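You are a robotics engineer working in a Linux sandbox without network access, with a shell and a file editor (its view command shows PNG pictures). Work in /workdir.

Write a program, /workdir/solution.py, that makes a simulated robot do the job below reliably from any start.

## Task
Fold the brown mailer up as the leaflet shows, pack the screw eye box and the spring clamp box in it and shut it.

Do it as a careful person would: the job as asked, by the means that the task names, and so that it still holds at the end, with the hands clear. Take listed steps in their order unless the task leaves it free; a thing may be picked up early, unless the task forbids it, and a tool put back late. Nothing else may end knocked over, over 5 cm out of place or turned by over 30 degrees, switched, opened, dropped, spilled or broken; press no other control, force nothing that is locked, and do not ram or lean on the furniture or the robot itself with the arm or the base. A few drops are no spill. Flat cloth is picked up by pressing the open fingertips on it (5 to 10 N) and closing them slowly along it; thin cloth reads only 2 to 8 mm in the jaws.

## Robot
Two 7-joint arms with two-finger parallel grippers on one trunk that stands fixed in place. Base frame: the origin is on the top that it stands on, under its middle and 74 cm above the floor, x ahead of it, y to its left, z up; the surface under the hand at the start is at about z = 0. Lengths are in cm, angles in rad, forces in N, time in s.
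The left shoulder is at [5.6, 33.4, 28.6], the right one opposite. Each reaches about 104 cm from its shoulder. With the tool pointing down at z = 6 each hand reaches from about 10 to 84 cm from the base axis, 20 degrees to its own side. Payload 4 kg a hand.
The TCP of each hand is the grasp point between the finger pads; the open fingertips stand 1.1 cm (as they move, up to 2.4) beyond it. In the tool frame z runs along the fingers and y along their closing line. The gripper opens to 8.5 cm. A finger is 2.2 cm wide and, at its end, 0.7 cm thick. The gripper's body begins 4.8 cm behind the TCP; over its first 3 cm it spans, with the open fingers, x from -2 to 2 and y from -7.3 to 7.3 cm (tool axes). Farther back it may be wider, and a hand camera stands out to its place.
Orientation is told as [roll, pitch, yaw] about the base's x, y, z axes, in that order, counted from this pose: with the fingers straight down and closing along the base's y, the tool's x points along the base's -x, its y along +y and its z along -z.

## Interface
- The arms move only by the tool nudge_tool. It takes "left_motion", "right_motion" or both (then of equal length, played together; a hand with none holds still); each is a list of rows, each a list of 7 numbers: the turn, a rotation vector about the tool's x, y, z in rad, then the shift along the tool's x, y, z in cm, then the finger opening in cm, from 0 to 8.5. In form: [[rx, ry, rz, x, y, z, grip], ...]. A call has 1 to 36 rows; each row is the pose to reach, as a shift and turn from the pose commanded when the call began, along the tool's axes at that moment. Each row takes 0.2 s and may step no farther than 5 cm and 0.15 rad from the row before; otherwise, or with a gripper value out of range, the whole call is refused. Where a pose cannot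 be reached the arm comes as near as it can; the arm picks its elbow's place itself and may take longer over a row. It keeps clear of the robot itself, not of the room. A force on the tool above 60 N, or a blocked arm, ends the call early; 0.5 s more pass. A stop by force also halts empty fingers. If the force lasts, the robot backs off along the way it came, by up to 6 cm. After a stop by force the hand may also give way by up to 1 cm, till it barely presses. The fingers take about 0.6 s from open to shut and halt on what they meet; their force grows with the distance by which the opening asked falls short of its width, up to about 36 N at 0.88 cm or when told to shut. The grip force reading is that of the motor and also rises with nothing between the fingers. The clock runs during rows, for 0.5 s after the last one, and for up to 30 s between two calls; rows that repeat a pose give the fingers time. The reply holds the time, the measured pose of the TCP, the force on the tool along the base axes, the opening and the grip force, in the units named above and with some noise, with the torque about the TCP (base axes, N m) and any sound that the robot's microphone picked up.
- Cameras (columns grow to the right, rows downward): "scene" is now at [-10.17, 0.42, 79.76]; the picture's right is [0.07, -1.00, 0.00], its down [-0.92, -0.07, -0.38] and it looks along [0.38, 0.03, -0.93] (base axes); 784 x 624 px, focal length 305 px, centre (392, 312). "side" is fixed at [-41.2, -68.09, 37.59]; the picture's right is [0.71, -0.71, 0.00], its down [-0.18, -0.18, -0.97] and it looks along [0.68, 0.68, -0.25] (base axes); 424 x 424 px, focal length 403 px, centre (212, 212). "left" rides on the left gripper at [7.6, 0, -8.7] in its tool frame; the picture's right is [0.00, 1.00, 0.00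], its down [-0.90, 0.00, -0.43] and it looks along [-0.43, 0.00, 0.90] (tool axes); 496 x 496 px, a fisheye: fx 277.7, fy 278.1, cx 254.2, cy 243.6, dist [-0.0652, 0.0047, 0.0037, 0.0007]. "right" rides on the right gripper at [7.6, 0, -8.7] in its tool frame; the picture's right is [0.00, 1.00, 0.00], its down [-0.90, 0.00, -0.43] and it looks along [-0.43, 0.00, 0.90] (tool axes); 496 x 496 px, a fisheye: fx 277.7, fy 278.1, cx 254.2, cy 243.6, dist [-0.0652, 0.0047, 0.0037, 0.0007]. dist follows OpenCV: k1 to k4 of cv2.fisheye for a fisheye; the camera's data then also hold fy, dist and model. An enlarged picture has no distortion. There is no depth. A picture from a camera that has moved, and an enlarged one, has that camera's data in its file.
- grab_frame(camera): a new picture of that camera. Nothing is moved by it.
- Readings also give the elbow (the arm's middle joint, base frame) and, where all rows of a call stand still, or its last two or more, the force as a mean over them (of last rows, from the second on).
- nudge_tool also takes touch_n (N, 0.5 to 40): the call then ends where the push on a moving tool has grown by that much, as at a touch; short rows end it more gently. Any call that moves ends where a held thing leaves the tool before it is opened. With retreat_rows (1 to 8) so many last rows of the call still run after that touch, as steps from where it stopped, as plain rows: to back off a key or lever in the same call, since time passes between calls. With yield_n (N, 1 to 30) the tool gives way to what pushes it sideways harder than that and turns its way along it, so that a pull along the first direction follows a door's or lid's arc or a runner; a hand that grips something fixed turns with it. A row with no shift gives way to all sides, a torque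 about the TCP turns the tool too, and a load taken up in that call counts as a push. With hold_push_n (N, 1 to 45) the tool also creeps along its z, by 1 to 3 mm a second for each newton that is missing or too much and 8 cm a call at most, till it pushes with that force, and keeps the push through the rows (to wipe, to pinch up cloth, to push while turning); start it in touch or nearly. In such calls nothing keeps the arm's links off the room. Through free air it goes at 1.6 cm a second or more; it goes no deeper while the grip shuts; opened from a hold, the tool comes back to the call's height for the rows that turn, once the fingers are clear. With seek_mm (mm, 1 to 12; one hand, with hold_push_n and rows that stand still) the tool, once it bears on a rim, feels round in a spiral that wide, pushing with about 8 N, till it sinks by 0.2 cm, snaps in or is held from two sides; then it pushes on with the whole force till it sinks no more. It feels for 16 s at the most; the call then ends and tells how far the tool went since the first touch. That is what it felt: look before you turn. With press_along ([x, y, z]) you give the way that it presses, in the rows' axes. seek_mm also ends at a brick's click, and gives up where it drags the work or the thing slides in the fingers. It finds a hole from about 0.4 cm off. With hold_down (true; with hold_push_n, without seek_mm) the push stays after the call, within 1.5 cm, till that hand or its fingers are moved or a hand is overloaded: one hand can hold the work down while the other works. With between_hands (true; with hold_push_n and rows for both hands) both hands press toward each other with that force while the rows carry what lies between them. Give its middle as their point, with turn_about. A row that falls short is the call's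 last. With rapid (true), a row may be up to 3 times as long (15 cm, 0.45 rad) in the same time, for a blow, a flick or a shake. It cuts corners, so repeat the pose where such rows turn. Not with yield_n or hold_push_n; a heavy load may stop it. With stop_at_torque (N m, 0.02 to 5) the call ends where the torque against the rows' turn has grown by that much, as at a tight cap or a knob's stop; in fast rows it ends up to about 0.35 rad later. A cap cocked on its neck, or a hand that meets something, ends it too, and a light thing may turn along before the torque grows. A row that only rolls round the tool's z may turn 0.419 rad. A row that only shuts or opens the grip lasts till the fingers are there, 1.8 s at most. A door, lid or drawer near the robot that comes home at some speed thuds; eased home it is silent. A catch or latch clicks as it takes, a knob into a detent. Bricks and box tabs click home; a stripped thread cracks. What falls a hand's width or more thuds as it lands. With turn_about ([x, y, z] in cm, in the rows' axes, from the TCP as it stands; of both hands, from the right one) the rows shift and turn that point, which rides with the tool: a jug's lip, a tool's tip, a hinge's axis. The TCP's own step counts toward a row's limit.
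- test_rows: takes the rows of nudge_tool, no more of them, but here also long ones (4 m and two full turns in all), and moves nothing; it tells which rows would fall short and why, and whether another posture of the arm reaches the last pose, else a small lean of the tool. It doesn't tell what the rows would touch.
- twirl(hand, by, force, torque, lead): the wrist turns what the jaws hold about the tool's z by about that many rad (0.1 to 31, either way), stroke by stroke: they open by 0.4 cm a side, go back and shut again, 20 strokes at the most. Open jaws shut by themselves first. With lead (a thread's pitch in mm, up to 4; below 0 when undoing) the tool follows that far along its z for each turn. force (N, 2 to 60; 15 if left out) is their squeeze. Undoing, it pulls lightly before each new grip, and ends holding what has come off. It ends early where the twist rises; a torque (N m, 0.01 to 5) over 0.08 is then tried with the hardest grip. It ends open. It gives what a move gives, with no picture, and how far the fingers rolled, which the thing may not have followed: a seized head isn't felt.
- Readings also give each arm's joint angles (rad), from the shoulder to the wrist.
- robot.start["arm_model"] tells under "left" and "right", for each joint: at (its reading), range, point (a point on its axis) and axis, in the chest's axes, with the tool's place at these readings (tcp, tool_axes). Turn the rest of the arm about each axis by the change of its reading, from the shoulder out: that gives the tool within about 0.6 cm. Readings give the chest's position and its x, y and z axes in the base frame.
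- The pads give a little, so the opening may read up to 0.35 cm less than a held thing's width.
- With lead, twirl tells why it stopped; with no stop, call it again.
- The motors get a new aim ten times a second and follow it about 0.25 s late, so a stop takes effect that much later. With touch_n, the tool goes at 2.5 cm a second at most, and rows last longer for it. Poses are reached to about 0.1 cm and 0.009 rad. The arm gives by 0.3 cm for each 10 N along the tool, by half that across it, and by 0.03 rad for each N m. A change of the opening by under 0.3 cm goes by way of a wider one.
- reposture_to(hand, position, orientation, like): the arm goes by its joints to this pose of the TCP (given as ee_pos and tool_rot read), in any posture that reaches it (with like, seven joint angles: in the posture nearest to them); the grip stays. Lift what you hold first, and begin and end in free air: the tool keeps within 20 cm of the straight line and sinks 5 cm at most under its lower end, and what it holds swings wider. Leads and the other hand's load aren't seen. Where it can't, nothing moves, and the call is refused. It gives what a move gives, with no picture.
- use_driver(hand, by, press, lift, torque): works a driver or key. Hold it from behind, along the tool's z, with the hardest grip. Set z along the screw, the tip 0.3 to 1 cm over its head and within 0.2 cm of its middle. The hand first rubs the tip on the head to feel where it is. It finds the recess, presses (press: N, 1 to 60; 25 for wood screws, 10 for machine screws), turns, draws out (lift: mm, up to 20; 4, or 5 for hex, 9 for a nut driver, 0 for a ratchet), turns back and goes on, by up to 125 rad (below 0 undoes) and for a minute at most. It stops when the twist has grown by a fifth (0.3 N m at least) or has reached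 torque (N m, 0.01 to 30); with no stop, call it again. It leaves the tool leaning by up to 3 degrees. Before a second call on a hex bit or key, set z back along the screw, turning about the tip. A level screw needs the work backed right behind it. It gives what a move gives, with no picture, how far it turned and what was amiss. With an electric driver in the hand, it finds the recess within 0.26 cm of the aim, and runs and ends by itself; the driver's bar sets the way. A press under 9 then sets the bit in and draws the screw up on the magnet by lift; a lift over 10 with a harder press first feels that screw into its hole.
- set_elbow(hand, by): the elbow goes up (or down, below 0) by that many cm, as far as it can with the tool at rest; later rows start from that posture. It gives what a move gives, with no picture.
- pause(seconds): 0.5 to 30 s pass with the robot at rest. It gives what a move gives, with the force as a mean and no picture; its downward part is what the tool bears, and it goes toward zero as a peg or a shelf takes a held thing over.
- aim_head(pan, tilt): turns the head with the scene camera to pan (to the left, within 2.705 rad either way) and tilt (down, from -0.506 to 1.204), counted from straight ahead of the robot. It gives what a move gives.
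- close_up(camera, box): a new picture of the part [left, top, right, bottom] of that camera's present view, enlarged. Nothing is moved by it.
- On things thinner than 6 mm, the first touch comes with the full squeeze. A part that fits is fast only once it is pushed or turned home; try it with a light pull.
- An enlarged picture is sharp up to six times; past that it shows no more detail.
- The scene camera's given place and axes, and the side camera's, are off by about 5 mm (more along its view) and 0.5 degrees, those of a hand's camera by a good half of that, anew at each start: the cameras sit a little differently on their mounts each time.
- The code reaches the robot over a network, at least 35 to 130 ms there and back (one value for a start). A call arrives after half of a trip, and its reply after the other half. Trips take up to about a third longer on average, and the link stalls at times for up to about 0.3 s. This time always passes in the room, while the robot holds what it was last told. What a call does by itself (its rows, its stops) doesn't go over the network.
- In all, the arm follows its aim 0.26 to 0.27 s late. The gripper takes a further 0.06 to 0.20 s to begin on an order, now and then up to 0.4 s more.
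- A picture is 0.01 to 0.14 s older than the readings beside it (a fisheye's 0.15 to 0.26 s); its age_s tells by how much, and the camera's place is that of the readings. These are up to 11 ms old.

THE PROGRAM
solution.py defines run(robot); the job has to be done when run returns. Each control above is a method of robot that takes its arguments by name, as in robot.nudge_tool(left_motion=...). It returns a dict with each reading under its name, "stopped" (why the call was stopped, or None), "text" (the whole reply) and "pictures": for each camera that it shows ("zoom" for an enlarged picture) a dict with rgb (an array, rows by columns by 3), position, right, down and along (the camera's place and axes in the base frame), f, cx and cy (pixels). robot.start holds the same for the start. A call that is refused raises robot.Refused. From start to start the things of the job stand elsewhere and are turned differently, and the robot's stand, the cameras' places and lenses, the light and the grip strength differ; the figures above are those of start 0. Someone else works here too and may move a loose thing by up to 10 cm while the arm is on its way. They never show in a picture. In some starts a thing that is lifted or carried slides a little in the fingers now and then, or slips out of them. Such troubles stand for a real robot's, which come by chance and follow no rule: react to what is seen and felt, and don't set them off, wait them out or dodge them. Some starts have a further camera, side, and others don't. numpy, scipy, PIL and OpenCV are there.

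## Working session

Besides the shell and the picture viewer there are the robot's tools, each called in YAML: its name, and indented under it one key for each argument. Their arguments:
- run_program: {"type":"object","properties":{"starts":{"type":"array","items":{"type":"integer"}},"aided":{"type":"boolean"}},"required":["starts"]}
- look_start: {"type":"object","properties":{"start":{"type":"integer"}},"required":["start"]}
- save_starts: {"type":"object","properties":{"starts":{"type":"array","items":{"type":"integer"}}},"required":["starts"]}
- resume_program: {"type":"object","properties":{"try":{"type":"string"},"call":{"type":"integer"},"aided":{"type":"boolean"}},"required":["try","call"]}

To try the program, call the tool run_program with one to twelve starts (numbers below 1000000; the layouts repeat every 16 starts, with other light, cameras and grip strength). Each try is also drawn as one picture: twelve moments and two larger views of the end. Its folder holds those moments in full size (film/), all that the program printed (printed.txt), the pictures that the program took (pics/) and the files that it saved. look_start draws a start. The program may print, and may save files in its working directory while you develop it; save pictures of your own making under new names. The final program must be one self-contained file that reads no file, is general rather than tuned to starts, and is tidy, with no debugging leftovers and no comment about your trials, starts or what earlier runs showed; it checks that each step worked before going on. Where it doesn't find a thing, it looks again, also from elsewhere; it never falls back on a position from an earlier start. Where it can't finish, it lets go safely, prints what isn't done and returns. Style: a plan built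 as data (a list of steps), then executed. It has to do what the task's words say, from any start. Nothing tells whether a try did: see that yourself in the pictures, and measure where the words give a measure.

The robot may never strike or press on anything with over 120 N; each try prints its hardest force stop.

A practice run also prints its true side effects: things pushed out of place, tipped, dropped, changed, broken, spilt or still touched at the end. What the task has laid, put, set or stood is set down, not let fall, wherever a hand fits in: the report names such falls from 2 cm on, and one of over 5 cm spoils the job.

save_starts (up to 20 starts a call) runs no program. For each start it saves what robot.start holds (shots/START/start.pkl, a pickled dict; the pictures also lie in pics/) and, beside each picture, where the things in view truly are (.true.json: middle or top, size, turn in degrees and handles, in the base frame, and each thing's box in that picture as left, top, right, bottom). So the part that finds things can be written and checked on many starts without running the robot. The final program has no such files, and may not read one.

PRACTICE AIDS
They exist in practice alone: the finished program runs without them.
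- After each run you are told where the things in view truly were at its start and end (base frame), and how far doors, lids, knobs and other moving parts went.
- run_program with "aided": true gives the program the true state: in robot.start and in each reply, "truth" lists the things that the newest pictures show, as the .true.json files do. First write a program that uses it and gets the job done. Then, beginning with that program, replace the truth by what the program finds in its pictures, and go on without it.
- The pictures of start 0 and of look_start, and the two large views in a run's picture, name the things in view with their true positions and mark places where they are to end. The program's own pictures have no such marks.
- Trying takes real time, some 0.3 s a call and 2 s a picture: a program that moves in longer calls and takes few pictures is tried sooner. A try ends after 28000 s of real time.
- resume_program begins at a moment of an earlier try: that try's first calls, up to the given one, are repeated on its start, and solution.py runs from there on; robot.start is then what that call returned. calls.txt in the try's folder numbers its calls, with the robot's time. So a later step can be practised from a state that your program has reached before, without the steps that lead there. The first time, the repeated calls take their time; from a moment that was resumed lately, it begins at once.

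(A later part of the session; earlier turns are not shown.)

```bash
cd /workdir && ls && wc -l src/*.py dev.py && cat mk lg dr ed.py
```

```text
__pycache__
close050.py
dev.py
dr
dry.py
e1.py
ed.py
geo.py
last
lg
lib.py
mk
off.py
old
pics
rect0.py
runs
shots
solution.py
src
st.py
start0
t1.py
t2.py
t3.py
t4.py
t5.py
tops.py
v
  144 src/a_base.py
  284 src/b_vision.py
   90 src/c_arm.py
  330 src/d_stages.py
  241 src/e_planner.py
  150 src/f_motion.py
  262 src/g_job.py
   59 dev.py
 1560 total
#!/bin/bash
# ./mk final | ./mk [LAST_RANK] [MAX_TROUBLES]
if [ "$1" = final ]; then cat src/*.py > solution.py; else (cat src/*.py; echo "LAST_RANK=${1:-9}; MAX_TROUBLES=${2:-1}"; cat dev.py) > solution.py; fi
python3 -m py_compile solution.py; date +%T
#!/bin/bash
# ./lg START [N lines] : tail of newest log for that start
d=$(ls -d runs/*_start$1 | sort -V | tail -1); echo $d; tail -${2:-12} $d/log.txt | sed -E 's/np\.(int64|float32|float64)//g; s/ +/ /g; s/\[ /[/g; s/ \]/]/g; s/\((0\.[0-9]{2})[0-9]*\)/\1/' | cut -c1-${3:-170}
#!/bin/bash
export OMP_NUM_THREADS=1 OPENBLAS_NUM_THREADS=1; echo "$@" | xargs -n1 -P2 sh -c 'python3 dry.py $0 2>&1 | cat'
def sub(p,a,b):
    p={'a':'src/a_base.py','b':'src/b_vision.py','c':'src/c_arm.py','d':'src/d_stages.py','e':'src/e_planner.py','f':'src/f_motion.py','g':'src/g_job.py'}.get(p,p)
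    s=open(p).read()
    if isinstance(a,tuple):
        i=s.index(a[0]); j=s.index(a[1],i) if a[1] else len(s); s=s[:i]+b+s[j:]
    else:
        assert a in s,(p,a); s=s.replace(a,b)
    open(p,'w').write(s)
```

```bash
cd /workdir && cat src/a_base.py src/c_arm.py
```

```text
"""Fold a roll-end mailer with two hands, pack two small boxes in it and shut it.

Lengths are in cm and angles in degrees. The mailer's frame has its origin under the middle of
its floor, u along the front wall, v toward the lid and z up. A pose is (x, y, yaw).
"""
import itertools
import re
from collections import namedtuple

import cv2
import numpy as np
from scipy import ndimage
from scipy.spatial import cKDTree
from scipy.spatial.transform import Rotation


class Trouble(Exception):
    """A step did not have its effect."""


# ---------------------------------------------------------------- geometry

def vec(*values):
    return np.array(values, float)


def sin(a):
    return np.sin(np.radians(a))


def cos(a):
    return np.cos(np.radians(a))


def wrap(a):
    return (a + 180) % 360 - 180


def norm(v):
    return np.linalg.norm(v, axis=-1)


def unit(v):
    return v / np.maximum(norm(v), 1e-9)[..., None]


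def dot(a, b):
    return (a * b).sum(-1)


def heading(v):
    return np.degrees(np.arctan2(v[..., 1], v[..., 0]))


def turn(rotvec):
    return Rotation.from_rotvec(rotvec, degrees=True).as_matrix()


def rx(a):
    return turn([a, 0, 0])


def ry(a):
    return turn([0, a, 0])


def rz(a):
    c, s, zero = cos(a), sin(a), np.zeros(np.shape(a))
    return np.stack([c, -s, zero, s, c, zero, zero, zero, zero + 1], -1).reshape(*np.shape(a), 3, 3)


def to_world(pose, points):
    """Points (n, 3) of a thing at one pose (3,) or at many (m, 3)."""
    pose, points = np.asarray(pose, float), np.asarray(points, float)
    moved = points @ np.swapaxes(rz(pose[..., 2]), -1, -2)
    origin = pose * [1, 1, 0]
    return moved + (origin[:, None] if pose.ndim > 1 else origin)


def to_local(pose, points):
    return (points - pose * [1, 1, 0]) @ rz(pose[2])


def along_outline(corners, pitch, trim=0.0):
    """Points on a closed outline, and the direction of the outline at each."""
    points, directions = [], []
    for a, b in zip(corners, np.roll(corners, -1, 0)):
        length = norm(b - a)
        if length > 2 * trim:
            for s in np.linspace(trim, length - trim, int((length - 2 * trim) / pitch) + 2):
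                points.append(a + unit(b - a) * s)
                directions.append(unit(b - a))
    return np.array(points), np.array(directions)


UP = vec(0, 0, 1)

# ---------------------------------------------------------------- the things

CARD = 0.3
Panel = namedtuple("Panel", "parent hinge axis outline")


def rectangle(u0, u1, v0, v1):
    return [(u0, v0), (u1, v0), (u1, v1), (u0, v1)]


def blank_panels():
    panels = {
        "floor": Panel(None, None, None, rectangle(-9.3, 9.3, -5.4, 5.4)),
        "front": Panel("floor", (0, -5.4), (-1, 0), rectangle(-9, 9, -10.8, -5.4)),
        "back": Panel("floor", (0, 5.4), (1, 0), rectangle(-9, 9, 5.4, 10.9)),
        "lid": Panel("back", (0, 10.9), (1, 0), rectangle(-8.2, 8.2, 10.9, 21.3)),
        "flap": Panel("lid", (0, 21.3), (1, 0), [(-7.7, 21.3), (7.7, 21.3), (7.7, 24.3), (7.1, 25.4),
                                                 (6, 26), (-6, 26), (-7.1, 25.4), (-7.7, 24.3)]),
    }
    ear = np.array([(9, 5.7), (13.85, 5.7), (13.85, 9.1), (11.4, 10.5), (9, 10.6)])
    wing = [(8.2, 11.1), (9.5, 11.4), (10.5, 12.2), (12.7, 15.5), (12.7, 18.9), (8.2, 20.5)]
    inner = [(15.5, -5.1), (20.6, -4.8), (20.6, -3.8), (20.9, -3.8), (20.9, -1.85), (20.6, -1.85)]
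    inner += [(u, -v) for u, v in inner[::-1]]
    for s in (1, -1):
        for name, parent, u, outline in (
                ("front ear", "front", 9, ear * [1, -1]), ("back ear", "back", 9, ear), ("wing", "lid", 8.2, wing),
                ("outer", "floor", 9.3, rectangle(9.3, 14.8, -5.5, 5.5)),
                ("top", ("outer", s), 14.8, rectangle(14.8, 15.5, -5.3, 5.3)), ("inner", ("top", s), 15.5, inner)):
            panels[name, s] = Panel(parent, (s * u, 0), (0, -s), np.array(outline) * [s, 1])
    return panels


PANELS = blank_panels()
BOXES = {"screw eye box": (9.2, 4.6, 2.0), "spring clamp box": (7.6, 4.2, 1.8)}


def panel_corners(name, folds, z=CARD / 2):
    """The outline of a panel in the mailer's frame, with the creases at the given angles."""
    outline = np.array(PANELS[name].outline, float)
    points = np.c_[outline, np.full(len(outline), z)]
    while PANELS[name].parent:
        panel = PANELS[name]
        hinge = vec(*panel.hinge, CARD / 2)
        points = (points - hinge) @ turn(vec(*panel.axis, 0) * folds.get(name, 0)).T + hinge
        name = panel.parent
    return points


# ---------------------------------------------------------------- the arms

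HANDS = ("left", "right")
OTHER = {"left": "right", "right": "left"}
SHOULDER = {"left": vec(6, 33, 28.6), "right": vec(6, -33, 28.6)}
UPPER_ARM, FOREARM, WRIST_TO_TCP = 42.1, 31.4, 31.0

# A hand's stance: the point between its fingertips, its tool axes and its opening.
Stance = namedtuple("Stance", "tip axes grip")


def finger_reach(grip):
    """How far the fingertips stand beyond the TCP."""
    return np.sqrt(5.75 ** 2 - (grip / 2 - 0.57) ** 2) - 3.32


def tool(camera, out=0, back=0):
    """Fingers down, the camera toward this heading, the wrist leaning toward +u and +v."""
    return rx(-back) @ ry(out) @ rz(camera) @ np.diag([1.0, -1, -1])


def stance(tip, axes, grip=0):
    return Stance(np.array(tip, float), axes, float(grip))


def shifted(s, by=(0, 0, 0), draw=0, grip=None):
    return Stance(s.tip + by - draw * s.axes[:, 2], s.axes, s.grip if grip is None else grip)


def swung(s, rotation, about):
    return Stance(about + rotation @ (s.tip - about), rotation @ s.axes, s.grip)


def mirrored(s, side=-1):
    return Stance(s.tip * [side, 1, 1], s.axes * np.outer([side, 1, 1], [1, side, 1]), s.grip)


def placed(s, pose):
    """A stance in a thing's frame, seen from the robot, for one pose of the thing or for many."""
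    return Stance(to_world(pose, s.tip[None])[..., 0, :], rz(pose[..., 2]) @ s.axes, s.grip)


def hand_balls(grip):
    """Balls round a hand: x, y in the tool's axes, height above the fingertips, radius."""
    finger = [(0, grip / 2 + 0.4, 1.2, 1.2), (0, grip / 2 + 0.6, 3.6, 1.4), (0, grip / 3 + 2.4, 6.4, 1.9),
              (0, grip / 7 + 4.6, 9.3, 1.8), (5, 2, 17.5, 2.9)]
    body = [(0, 0, 11, 3.6), (0, 0, 15, 4.1), (0, 0, 20, 4.8), (0, 0, 26.5, 5), (-3.7, 0, 12.5, 2.2), (8, 0, 12.2, 2.5)]
    return np.array(finger + [(x, -y, h, r) for x, y, h, r in finger] + body)


class Posture:
    """An arm with its elbow up, for one stance of its hand or for many."""

    def __init__(self, hand, s, elbow=None):
        self.stance, shoulder = s, SHOULDER[hand]
        along = s.axes[..., 2]
        self.wrist = s.tip - along * (WRIST_TO_TCP + finger_reach(s.grip))
        span, line = norm(self.wrist - shoulder), unit(self.wrist - shoulder)
        across = unit(np.cross(UP, line))
        near = np.clip((span ** 2 + UPPER_ARM ** 2 - FOREARM ** 2) / (2 * span), 0, UPPER_ARM)[..., None]
        if elbow is None:
            elbow = shoulder + line * near + np.cross(line, across) * np.sqrt(UPPER_ARM ** 2 - near ** 2)
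        forearm = unit(self.wrist - elbow)
        straight, aside, inward = dot(forearm, along), dot(across, along), dot(np.cross(across, forearm), along)
        level = across - (forearm + along) * (aside / np.maximum(1 + straight, 0.05))[..., None]
        twist = np.arctan2(dot(level, s.axes[..., 0]), -dot(level, s.axes[..., 1]))
        roll = np.arctan2(np.clip(aside, -0.25, 0.25) - aside, abs(inward) + 0.05) * np.tanh(8 * inward + 1)
        self.last_joint = wrap(np.degrees(twist - roll))
        bend = np.degrees(np.arccos(np.clip(straight, -1, 1)))
        self.slack = np.min([span - 24.6, 71.5 - span, (112 - bend) / 3, (168 - abs(self.last_joint)) / 7,
                             (150 - abs(heading(line))) / 7, norm((self.wrist - shoulder)[..., :2]) - 9], 0)
        self.limbs = np.stack([s.tip - along * 19, s.tip - along * 26] + list(np.linspace(self.wrist, elbow, 5))
                              + list(np.linspace(elbow, shoulder, 5)[1:3]), -2)
        self.limb_radii = vec(4.6, 4.6, 4.8, 5, 5, 5.5, 6.5, 6.5, 6.5)

    def balls(self):
        hand = hand_balls(self.stance.grip)
        middles = self.stance.tip[..., None, :] + (hand[:, :3] * [1, 1, -1]) @ np.swapaxes(self.stance.axes, -1, -2)
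        return np.concatenate([middles, self.limbs[..., 2:, :]], -2), np.r_[hand[:, 3], self.limb_radii[2:] + 1]

    def room_slack(self, room):
        """The least margin, in about cm, to the ends of the joints and to the room."""
        middles, radii = self.balls()
        return np.minimum(self.slack, (room.gap(middles) - radii).min(-1) - 0.5)


def ball_gap(a, a_radii, b, b_radii):
    return (norm(a[..., :, None, :] - b[..., None, :, :]) - a_radii[:, None] - b_radii).min((-1, -2))
```

```bash
cd /workdir && cat src/d_stages.py
```

```text
# ---------------------------------------------------------------- the job as steps
#
# A stage is written for a "work" hand on the mailer's +u side and a "hold" hand on its -u side.
# cast() mirrors it where needed and gives the two roles to the left and the right hand.

Step = namedtuple("Step", "action paths options")
Stage = namedtuple("Stage", "steps folds sweep held_before held_after")
Task = namedtuple("Task", "rank name stage choices")


def step(action, work=(), hold=(), **options):
    paths = {"work": work, "hold": hold}
    return Step(action, {role: [p] if isinstance(p, Stance) else p for role, p in paths.items() if p}, options)


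def cast(steps, work_hand, side=1):
    hands = {"work": work_hand, "hold": OTHER[work_hand]}
    return [Step(action, {hands[role]: [mirrored(s, side) for s in path] for role, path in paths.items()}, options)
            for action, paths, options in steps]


def above(s, z):
    return shifted(s, UP * (z - s.tip[2]))


def opened(s, grip):
    return shifted(s, grip=grip)


def card_points(*states):
    """Points on the card as its creases go through these states."""
    between = [{name: a.get(name, 0) * (1 - t) + b[name] * t for name in b}
               for a, b in zip(states, states[1:]) for t in (0.2, 0.45, 0.7)]
    points = np.vstack([along_outline(panel_corners(name, folds), 3)[0]
                        for folds in (*states, *between) for name in PANELS])
    return points[np.unique(np.rint(points / 3), axis=0, return_index=True)[1]]


def rolled_points(points, side, pivot, angle):
    about = vec(-side * pivot, 0, 0)
    return about + (points - about) @ ry(side * angle)


def wall_grip(high=False):
    """The pinch on the front wall by which the mailer is held and carried; high, it clears the contents."""
    return stance((-5.5, -5.4, 3 if high else 1.4), tool(180))


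def rolled_grip(pivot, angle):
    return swung(wall_grip(), ry(-angle), vec(-pivot, 0, 0))


def take_wall(high):
    grip = wall_grip(high)
    wide = shifted(grip, (0, -1.8, 0), grip=7.5)
    return [step("reach", hold=above(wide, 9)),
            step("look"),
            step("move", hold=[above(wide, 9), wide, opened(grip, 2.5), opened(grip, 2), grip, grip]),
            step("take", hold=grip)]


def leave_wall(high):
    grip = wall_grip(high)
    wide = shifted(grip, (0, -1.2, 0), grip=5)
    return [step("move", hold=[opened(grip, 2.5)] * 3 + [wide, above(wide, 9)]), step("leave")]


def front_wall(folds, side, lean):
    """One stroke pries the wall's edge off the table by friction, a second gets under it."""
    def pad(angle, radius, lift=0.0, u=-2.8, tilt=6):
        edge = vec(u, -5.4 - radius * cos(angle), lift + radius * sin(angle))
        return stance(edge + rx(tilt) @ vec(0, 1.75, 0), tool(180, 0, -tilt), 3.5)

    floor, grip = stance((3.2, 2.6, CARD + 1.1 * sin(lean)), tool(0, lean), 4), wall_grip()
    steps = [
        step("reach", work=above(floor, 4), hold=pad(0, 6.3, 4)),
        step("look"),
        step("move", work=above(floor, 1.5), hold=pad(0, 6.3, 0.8)),
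        step("press", work=floor, force=32),
        step("press", hold=pad(0, 6.1), force=2.5),
        step("find_edge", hold=pad(0, 5.3), force=14, way=(0, 1, 0)),
        step("move", hold=[pad(a, 5.3 + 0.3 * sin(a)) for a in range(4, 45, 4)], pace=1, bearing=True),
        step("move", hold=[pad(35, 5), pad(25, 6.5), pad(0, 6.3, 0.8, tilt=12), pad(0, 6.3, 0.2, -5.5, 17)]
             + [pad(a, 4.6, -1.1, -5.5, 17) for a in range(15, 86, 10)], pace=1.5),
        step("move", hold=[shifted(grip, (0, 0.6, 0), grip=3), opened(grip, 1.2), grip, grip], pace=1.5),
        step("move", work=above(floor, 9)),
        step("take", hold=grip),
    ]
    return Stage(steps, {**folds, "front": 45}, card_points(folds, {**folds, "front": 90}), False, True)


def back_wall(folds, side):
    """The blank is rolled till a wing stands clear; lifted by that wing, floor and back wall rise in turn."""
    def pad(floor, wall, depth=1.8, push=0.2):
        slope = floor + wall
        lean, grip = np.interp(slope, [45, 80], [18, 4]), np.interp(slope, [20, 60], [8.5, 5])
        edge = vec(10.2, -5.4 - push, 0.15) + rx(floor) @ vec(0, 10.8, 0) + rx(slope) @ vec(0, 14.8, 0)
        return stance(edge - rx(-lean) @ vec(0, grip / 2, depth), tool(0, 0, lean), grip)

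    near = pad(7, 0, push=-1.5)
    steps = [
        step("reach", work=above(near, 9)),
        step("look"),
        step("move", work=above(near, 9), hold=rolled_grip(14, 9)),
        step("move", work=[near, pad(7, 0)], pace=1.5),
        step("move", work=[pad(12, 0), pad(18, 0)], hold=[rolled_grip(14, 5), wall_grip()], pace=2),
        step("move", work=[pad(25, 0), pad(32, 3), pad(38, 6, 2, 0.1)]
             + [pad(43, a, 2.2, 0) for a in (13, 20, 28, 36, 44, 52)], pace=2),
        step("wait", seconds=1.5),
        step("move", work=[pad(43, 35, 2.2, 0), pad(30, 27, 2, -0.5), pad(15, 22, 2, -1), pad(0, 20, 1.5, -2),
                           above(pad(0, 20, 1.5, -2), 14)], pace=3),
    ]
    lifted = [vec(0, -5.4, 0) + (card_points({**folds, "front": 90 + a, "back": a}) + [0, 5.4, 0]) @ rx(-a)
              for a in (12, 28, 45)]
    sweep = np.vstack(lifted + [rolled_points(card_points(folds), side, 14, 9)])
    return Stage(steps, {**folds, "front": 76, "back": 20}, sweep, True, True)


def creases(folds, side):
    """Both walls are pressed far over, so that they spring back to upright and no farther."""
    def behind(wall, angle, radius):
        v = 5.4 + radius * cos(angle) + 0.15 * sin(angle) + np.interp(angle, [90, 135], [1.25, 0.65])
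        return stance((3, wall * v, 0.15 + radius * sin(angle) - 0.15 * cos(angle)), tool(0))

    def at_flap(angle, gap=0.0):
        lean = np.interp(angle, [15, 50], [10, 0])
        edge = vec(3, 5.4 + gap, 0.15) + rx(angle) @ vec(0, 20.5, 0)
        return stance(edge + rx(-lean) @ vec(0, 1.25, -2.7), tool(0, 0, lean))

    far_side = stance((-19.2, 0, CARD), tool(180), 6)
    steps = [
        step("reach", work=above(at_flap(12, 2), 9), hold=above(far_side, 4)),
        step("look"),
        step("move", work=at_flap(12, 2), hold=above(far_side, 1.3)),
        step("press", hold=far_side, force=25),
        step("move", work=[at_flap(12, 0.3)] + [at_flap(a) for a in range(20, 77, 8)]
             + [behind(1, a, 17.5) for a in (90, 105, 120, 128)] + [behind(1, 133, 12), behind(1, 134, 6)], pace=3),
        step("move", work=[behind(1, a, 6) for a in (141, 148, 155, 162)], pace=0.4),
        step("wait", seconds=3),
        step("move", work=[behind(1, 134, 6), behind(1, 131, 12)]
             + [behind(1, a, 17.5) for a in (126, 112, 100, 88, 74)]
             + [stance((3, v, z), tool(0)) for v, z in ((12, 23), (-9, 23), (-9, 3.5))]
             + [behind(-1, a, np.interp(a, [90, 130], [3.5, 4.6])) for a in (90, 105, 120, 134)], pace=3.5),
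        step("move", work=[behind(-1, a, 4.6) for a in (144, 154, 164)], pace=0.4),
        step("wait", seconds=2),
        step("move", work=[behind(-1, a, 4.4) for a in (130, 110, 90, 70)] + [stance((3, -9, 9), tool(0))], pace=3),
        step("move", hold=above(far_side, 9)),
    ]
    ears_bent = {(ear, s): -12 for ear in ("front ear", "back ear") for s in (1, -1)}
    sweep = card_points(folds, {**folds, "back": 90}, {**folds, "back": 160})
    return Stage(steps, {**folds, "front": 87, "back": 88, **ears_bent}, sweep, False, False)


def ears(folds, side):
    """The back ear is drawn round under the wing by an open finger, the front ear pushed by the shut ones."""
    back = [stance(tip, tool(*angles), grip) for tip, angles, grip in (
        ((17.8, 5.7, 1.6), (30, 17, 6), 8.5), ((15.5, 5.1, 1.2), (32, 18, 6), 8.5), ((13.9, 1.3, 1.3), (10, 18, 4), 8),
        ((11.6, 0.4, 1.4), (-18, 18, -2), 6), ((9.6, 0.5, 1.6), (-50, 12, -11), 4.5), ((7.2, 1.4, 1.5), (-85, 4, -16), 4),
        ((5, 1.7, 1.2), (-90, 0, -17), 4), ((3.7, 3.05, 1.1), (-90, 0, -22), 4))]
    front = [stance((u, v, 2.4), tool(-90, 8)) for u, v in (
        (11.4, -8.4), (12.6, -5.8), (12.6, -4.4), (11.8, -3), (10.3, -2), (8.9, -1.7), (7.3, -2.1), (6.2, -3))]
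    steps = [
        step("reach", work=above(back[0], 8)),
        step("look"),
        step("move", work=[above(back[0], 8)] + back, pace=2),
        step("wait", seconds=1.5),
        step("move", work=[back[-2], back[-3], shifted(back[-3], (0, -2.5, 5)), above(front[0], 7.4), front[0]]),
        step("move", work=front[1:], pace=2),
        step("wait", seconds=1.5),
        step("move", work=[front[-2], front[-3], above(front[-3], 9)]),
    ]
    after = {**folds, ("front ear", side): 87, ("back ear", side): 87}
    return Stage(steps, after, card_points(folds), True, True)


def side_wall(folds, side):
    """The mailer is rolled to get under the wall's edge; the wall is raised, rolled in, pinched and pressed home."""
    def ramp(u, z, lean=25, gap=0.0):
        axes = tool(-90, lean, -5)
        return stance(vec(u, -0.4, z) + 2.3 * axes[:, 2] + ry(lean) @ vec(1.25 + gap, 0, 0), axes)

    def raised(angle):
        edge = ry(-angle) @ vec(11.3, 0, -0.15)
        return ramp(9.3 + edge[0], 0.25 + edge[2], np.interp(angle, [30, 80], [25, 0]))

    def astride(inner, z, grip):
        return stance((inner + grip / 2, -0.9, z), tool(-90, 0, -7), grip)

    pivot = 9.4 if ("outer", -side) in folds else 20.6
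    roll = np.degrees(np.arcsin(6 / (20.6 + pivot)))
    near, pinch, top = ramp(20.3, 5.4, gap=1.2), astride(8.95, 2.2, 0), stance((8.9, 0.5, 6.05), tool(-90, 0, -12))
    steps = [
        step("reach", work=shifted(near, (1, 0, 4))),
        step("look"),
        step("move", work=[shifted(near, (1, 0, 2)), near], hold=rolled_grip(pivot, roll), pace=2),
        step("move", work=ramp(20.3, 5.4)),
        step("move", work=[ramp(19.9, 5.5), raised(30)], hold=[rolled_grip(pivot, roll / 2), wall_grip()]),
        step("move", work=[raised(a) for a in (45, 60, 75, 90)], pace=2.5),
        step("move", work=[astride(*row) for row in (
            (8.3, 9.2, 0), (6.3, 8.2, 0), (4.8, 6.7, 0), (5.2, 6.6, 5), (5.2, 4.8, 5), (5.2, 3.2, 4.6), (5.8, 2.4, 3.7),
            (7, 2.2, 2.5), (8, 2.2, 1.5), (8.6, 2.2, 0.7))] + [pinch] * 3, pace=2),
        step("move", work=[opened(pinch, 2.5)] * 3 + [above(opened(pinch, 2.5), 7.5), above(top, 7.5), above(top, 6.8)]),
        step("press", work=top, force=14),
        step("move", work=above(top, 9)),
        step("listen", sound="click"),
    ]
    after = {**folds, ("outer", side): 90, ("top", side): 90, ("inner", side): 90}
    sweep = np.vstack([card_points(folds, {**folds, ("outer", side): 90}),
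                       rolled_points(card_points(folds), side, pivot, roll)])
    return Stage(steps, after, sweep, True, True)


def box_grip(name, lean, end):
    """A grip across a small box, in its frame; the camera and the lean are toward this end."""
    offset = 1.4 if lean < 25 else 0
    grip = stance((offset, 0, 0.35 + 1.1 * sin(lean)), tool(0, lean), BOXES[name][1] - 1)
    return swung(grip, rz(end), vec(0, 0, 0))


def pick_box(name, grip, height):
    width = BOXES[name][1]
    wide = opened(grip, width + 2.6)
    return [step("reach", work=above(wide, 7), frame=name),
            step("look", frame=name),
            step("move", work=[above(wide, 4), wide], frame=name, pace=2.5),
            step("move", work=[opened(grip, width + 0.6), grip, grip], frame=name),
            step("move", work=above(grip, height), frame=name, pace=2),
            step("take", work=grip, frame=name)]


def pack(folds, side, name, u, lean):
    """The two boxes lie side by side, each from the front wall to the back wall."""
    down = shifted(placed(box_grip(name, lean, 0), vec(u, 0.2, -90)), CARD * UP)
    over, free = shifted(down, (0, -0.2, 0)), opened(down, BOXES[name][1] + 0.6)
    steps = [
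        step("reach", work=shifted(down, (0, -2.5, 8))),
        step("look"),
        step("move", work=[shifted(over, 7 * UP), shifted(over, 2 * UP), shifted(down, 0.1 * UP)], pace=1.2),
        step("leave"),
        step("move", work=[free] * 3 + [shifted(free, (0, -0.5, 8))], pace=2),
    ]
    return Stage(steps, folds, card_points(folds), False, False)


LID_HINGE = vec(0, 5.4, 5.65)


def on_lid(s, lid):
    """A stance given from the hinge of the upright lid, with the lid tilted forward."""
    return shifted(swung(s, rx(lid), vec(0, 0, 0)), LID_HINGE)


def flap(folds, side):
    """The flap is pinched from the side and turned; it keeps enough spring to hold the lid shut."""
    def pinch(angle, grip=0.0, draw=0):
        s = swung(stance((4, 0, 12.7), tool(0, 55), grip), rx(angle), vec(0, 0, 10.4))
        return shifted(on_lid(s, 0), draw=draw)

    steps = [
        step("reach", work=pinch(0, 6, 7)),
        step("look"),
        step("move", work=[pinch(0, 6, 7), pinch(0, 6), pinch(0, 2), pinch(0), pinch(0)]),
        step("feel", work=pinch(0), what="flap"),
        step("move", work=[pinch(a) for a in range(14, 113, 14)]),
        step("wait", seconds=1.5),
        step("move", work=[pinch(a) for a in range(98, -19, -29)] + [pinch(0, 3)] * 3 + [pinch(0, 3, 7)]),
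    ]
    return Stage(steps, {**folds, "flap": 2}, card_points(folds), True, True)


def shut(folds, side):
    """Both hands fold the wings in and tilt the lid; one then lowers it while the other guides the flap in."""
    def wing(angle, lid=0, grip=0.0, draw=0.0):
        s = swung(stance((10.8, 0, 5.8), tool(0), grip), rz(-angle), vec(8.2, 0, 0))
        return shifted(on_lid(s, lid), draw=draw)

    def both(action, path, **options):
        return step(action, work=path, hold=[mirrored(s) for s in path], **options)

    def on_top(lid, gap=0.0):
        touched = LID_HINGE + rx(lid) @ vec(-3.5, 0.15 + gap, np.interp(lid, [70, 90], [7, 9]))
        return stance(touched + [0, 1.1, 0.1], tool(-90, -12))

    def guide(v, z):
        return stance((4, v - 1.1, z), tool(-90, 12))

    drawn = wing(90, 42, 2.5, 4.2)
    away = [wing(90, 42, 2.5)] * 3 + [drawn, shifted(drawn, (4.5, 0, 0.5), grip=1)]
    steps = [
        both("reach", [wing(0, 0, 4.5, 6)]),
        step("look"),
        both("move", [wing(0, 0, 4.5, 6), wing(0, 0, 4.5), wing(0, 0, 1.5), wing(0), wing(0)]),
        both("feel", [wing(0)], what="wing"),
        both("move", [wing(a) for a in (15, 30, 45, 60, 75, 93)]
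             + [wing(93, 10), wing(93, 20), wing(92, 31), wing(90, 42)]),
        step("move", hold=[mirrored(s) for s in away] + [stance((-13, 2, 14), tool(-90, -5)), on_top(42, 2), on_top(42)],
             pace=3),
        step("move", work=away + [stance((12, -5, 19), tool(-90, 5)), guide(-3, 19)], pace=3),
        step("move", hold=[on_top(lid) for lid in (44, 46, 48, 50, 53, 58, 63, 69, 75)],
             work=[guide(*place) for place in ((-3, 16), (-4, 13), (-4.7, 10.5), (-5.3, 8.5), (-5.2, 7.2), (-4.6, 6.4),
                                               (-4.4, 6.3), (-4.5, 6.3), (-4.9, 6.3))], pace=0.8),
        step("move", work=[guide(-6.5, 7), guide(-7, 12)]),
        step("move", hold=[on_top(82), on_top(89)], pace=0.6),
        step("press", hold=on_top(90), force=7),
        step("move", hold=on_top(90, 6)),
    ]
    after = {**folds, "front": 90, "back": 90, "lid": 90, "flap": 90, ("wing", 1): 90, ("wing", -1): 90}
    return Stage(steps, after, card_points(folds), False, False)


def choices(**options):
    return [dict(zip(options, values)) for values in itertools.product(*options.values())]


# Tasks of equal rank may be done in either order.
JOB = [
    Task(1, "raise the front wall", front_wall, choices(side=(1, -1), lean=(6, 22))),
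    Task(2, "raise the back wall", back_wall, choices(side=(1, -1))),
    Task(3, "crease both walls", creases, choices(side=(1, -1))),
    Task(4, "fold in the right ears", ears, choices(side=[1])),
    Task(4, "fold in the left ears", ears, choices(side=[-1])),
    Task(5, "roll in the right wall", side_wall, choices(side=[1])),
    Task(5, "roll in the left wall", side_wall, choices(side=[-1])),
    Task(6, "pack the screw eye box", pack, choices(side=[1], name=["screw eye box"], u=[-2.7], lean=(5, 20))),
    Task(7, "pack the spring clamp box", pack, choices(side=[1], name=["spring clamp box"], u=[3.3], lean=(5, 20))),
    Task(8, "fold the flap", flap, choices(side=(1, -1))),
    Task(9, "shut the lid", shut, choices(side=(1, -1))),
]
```

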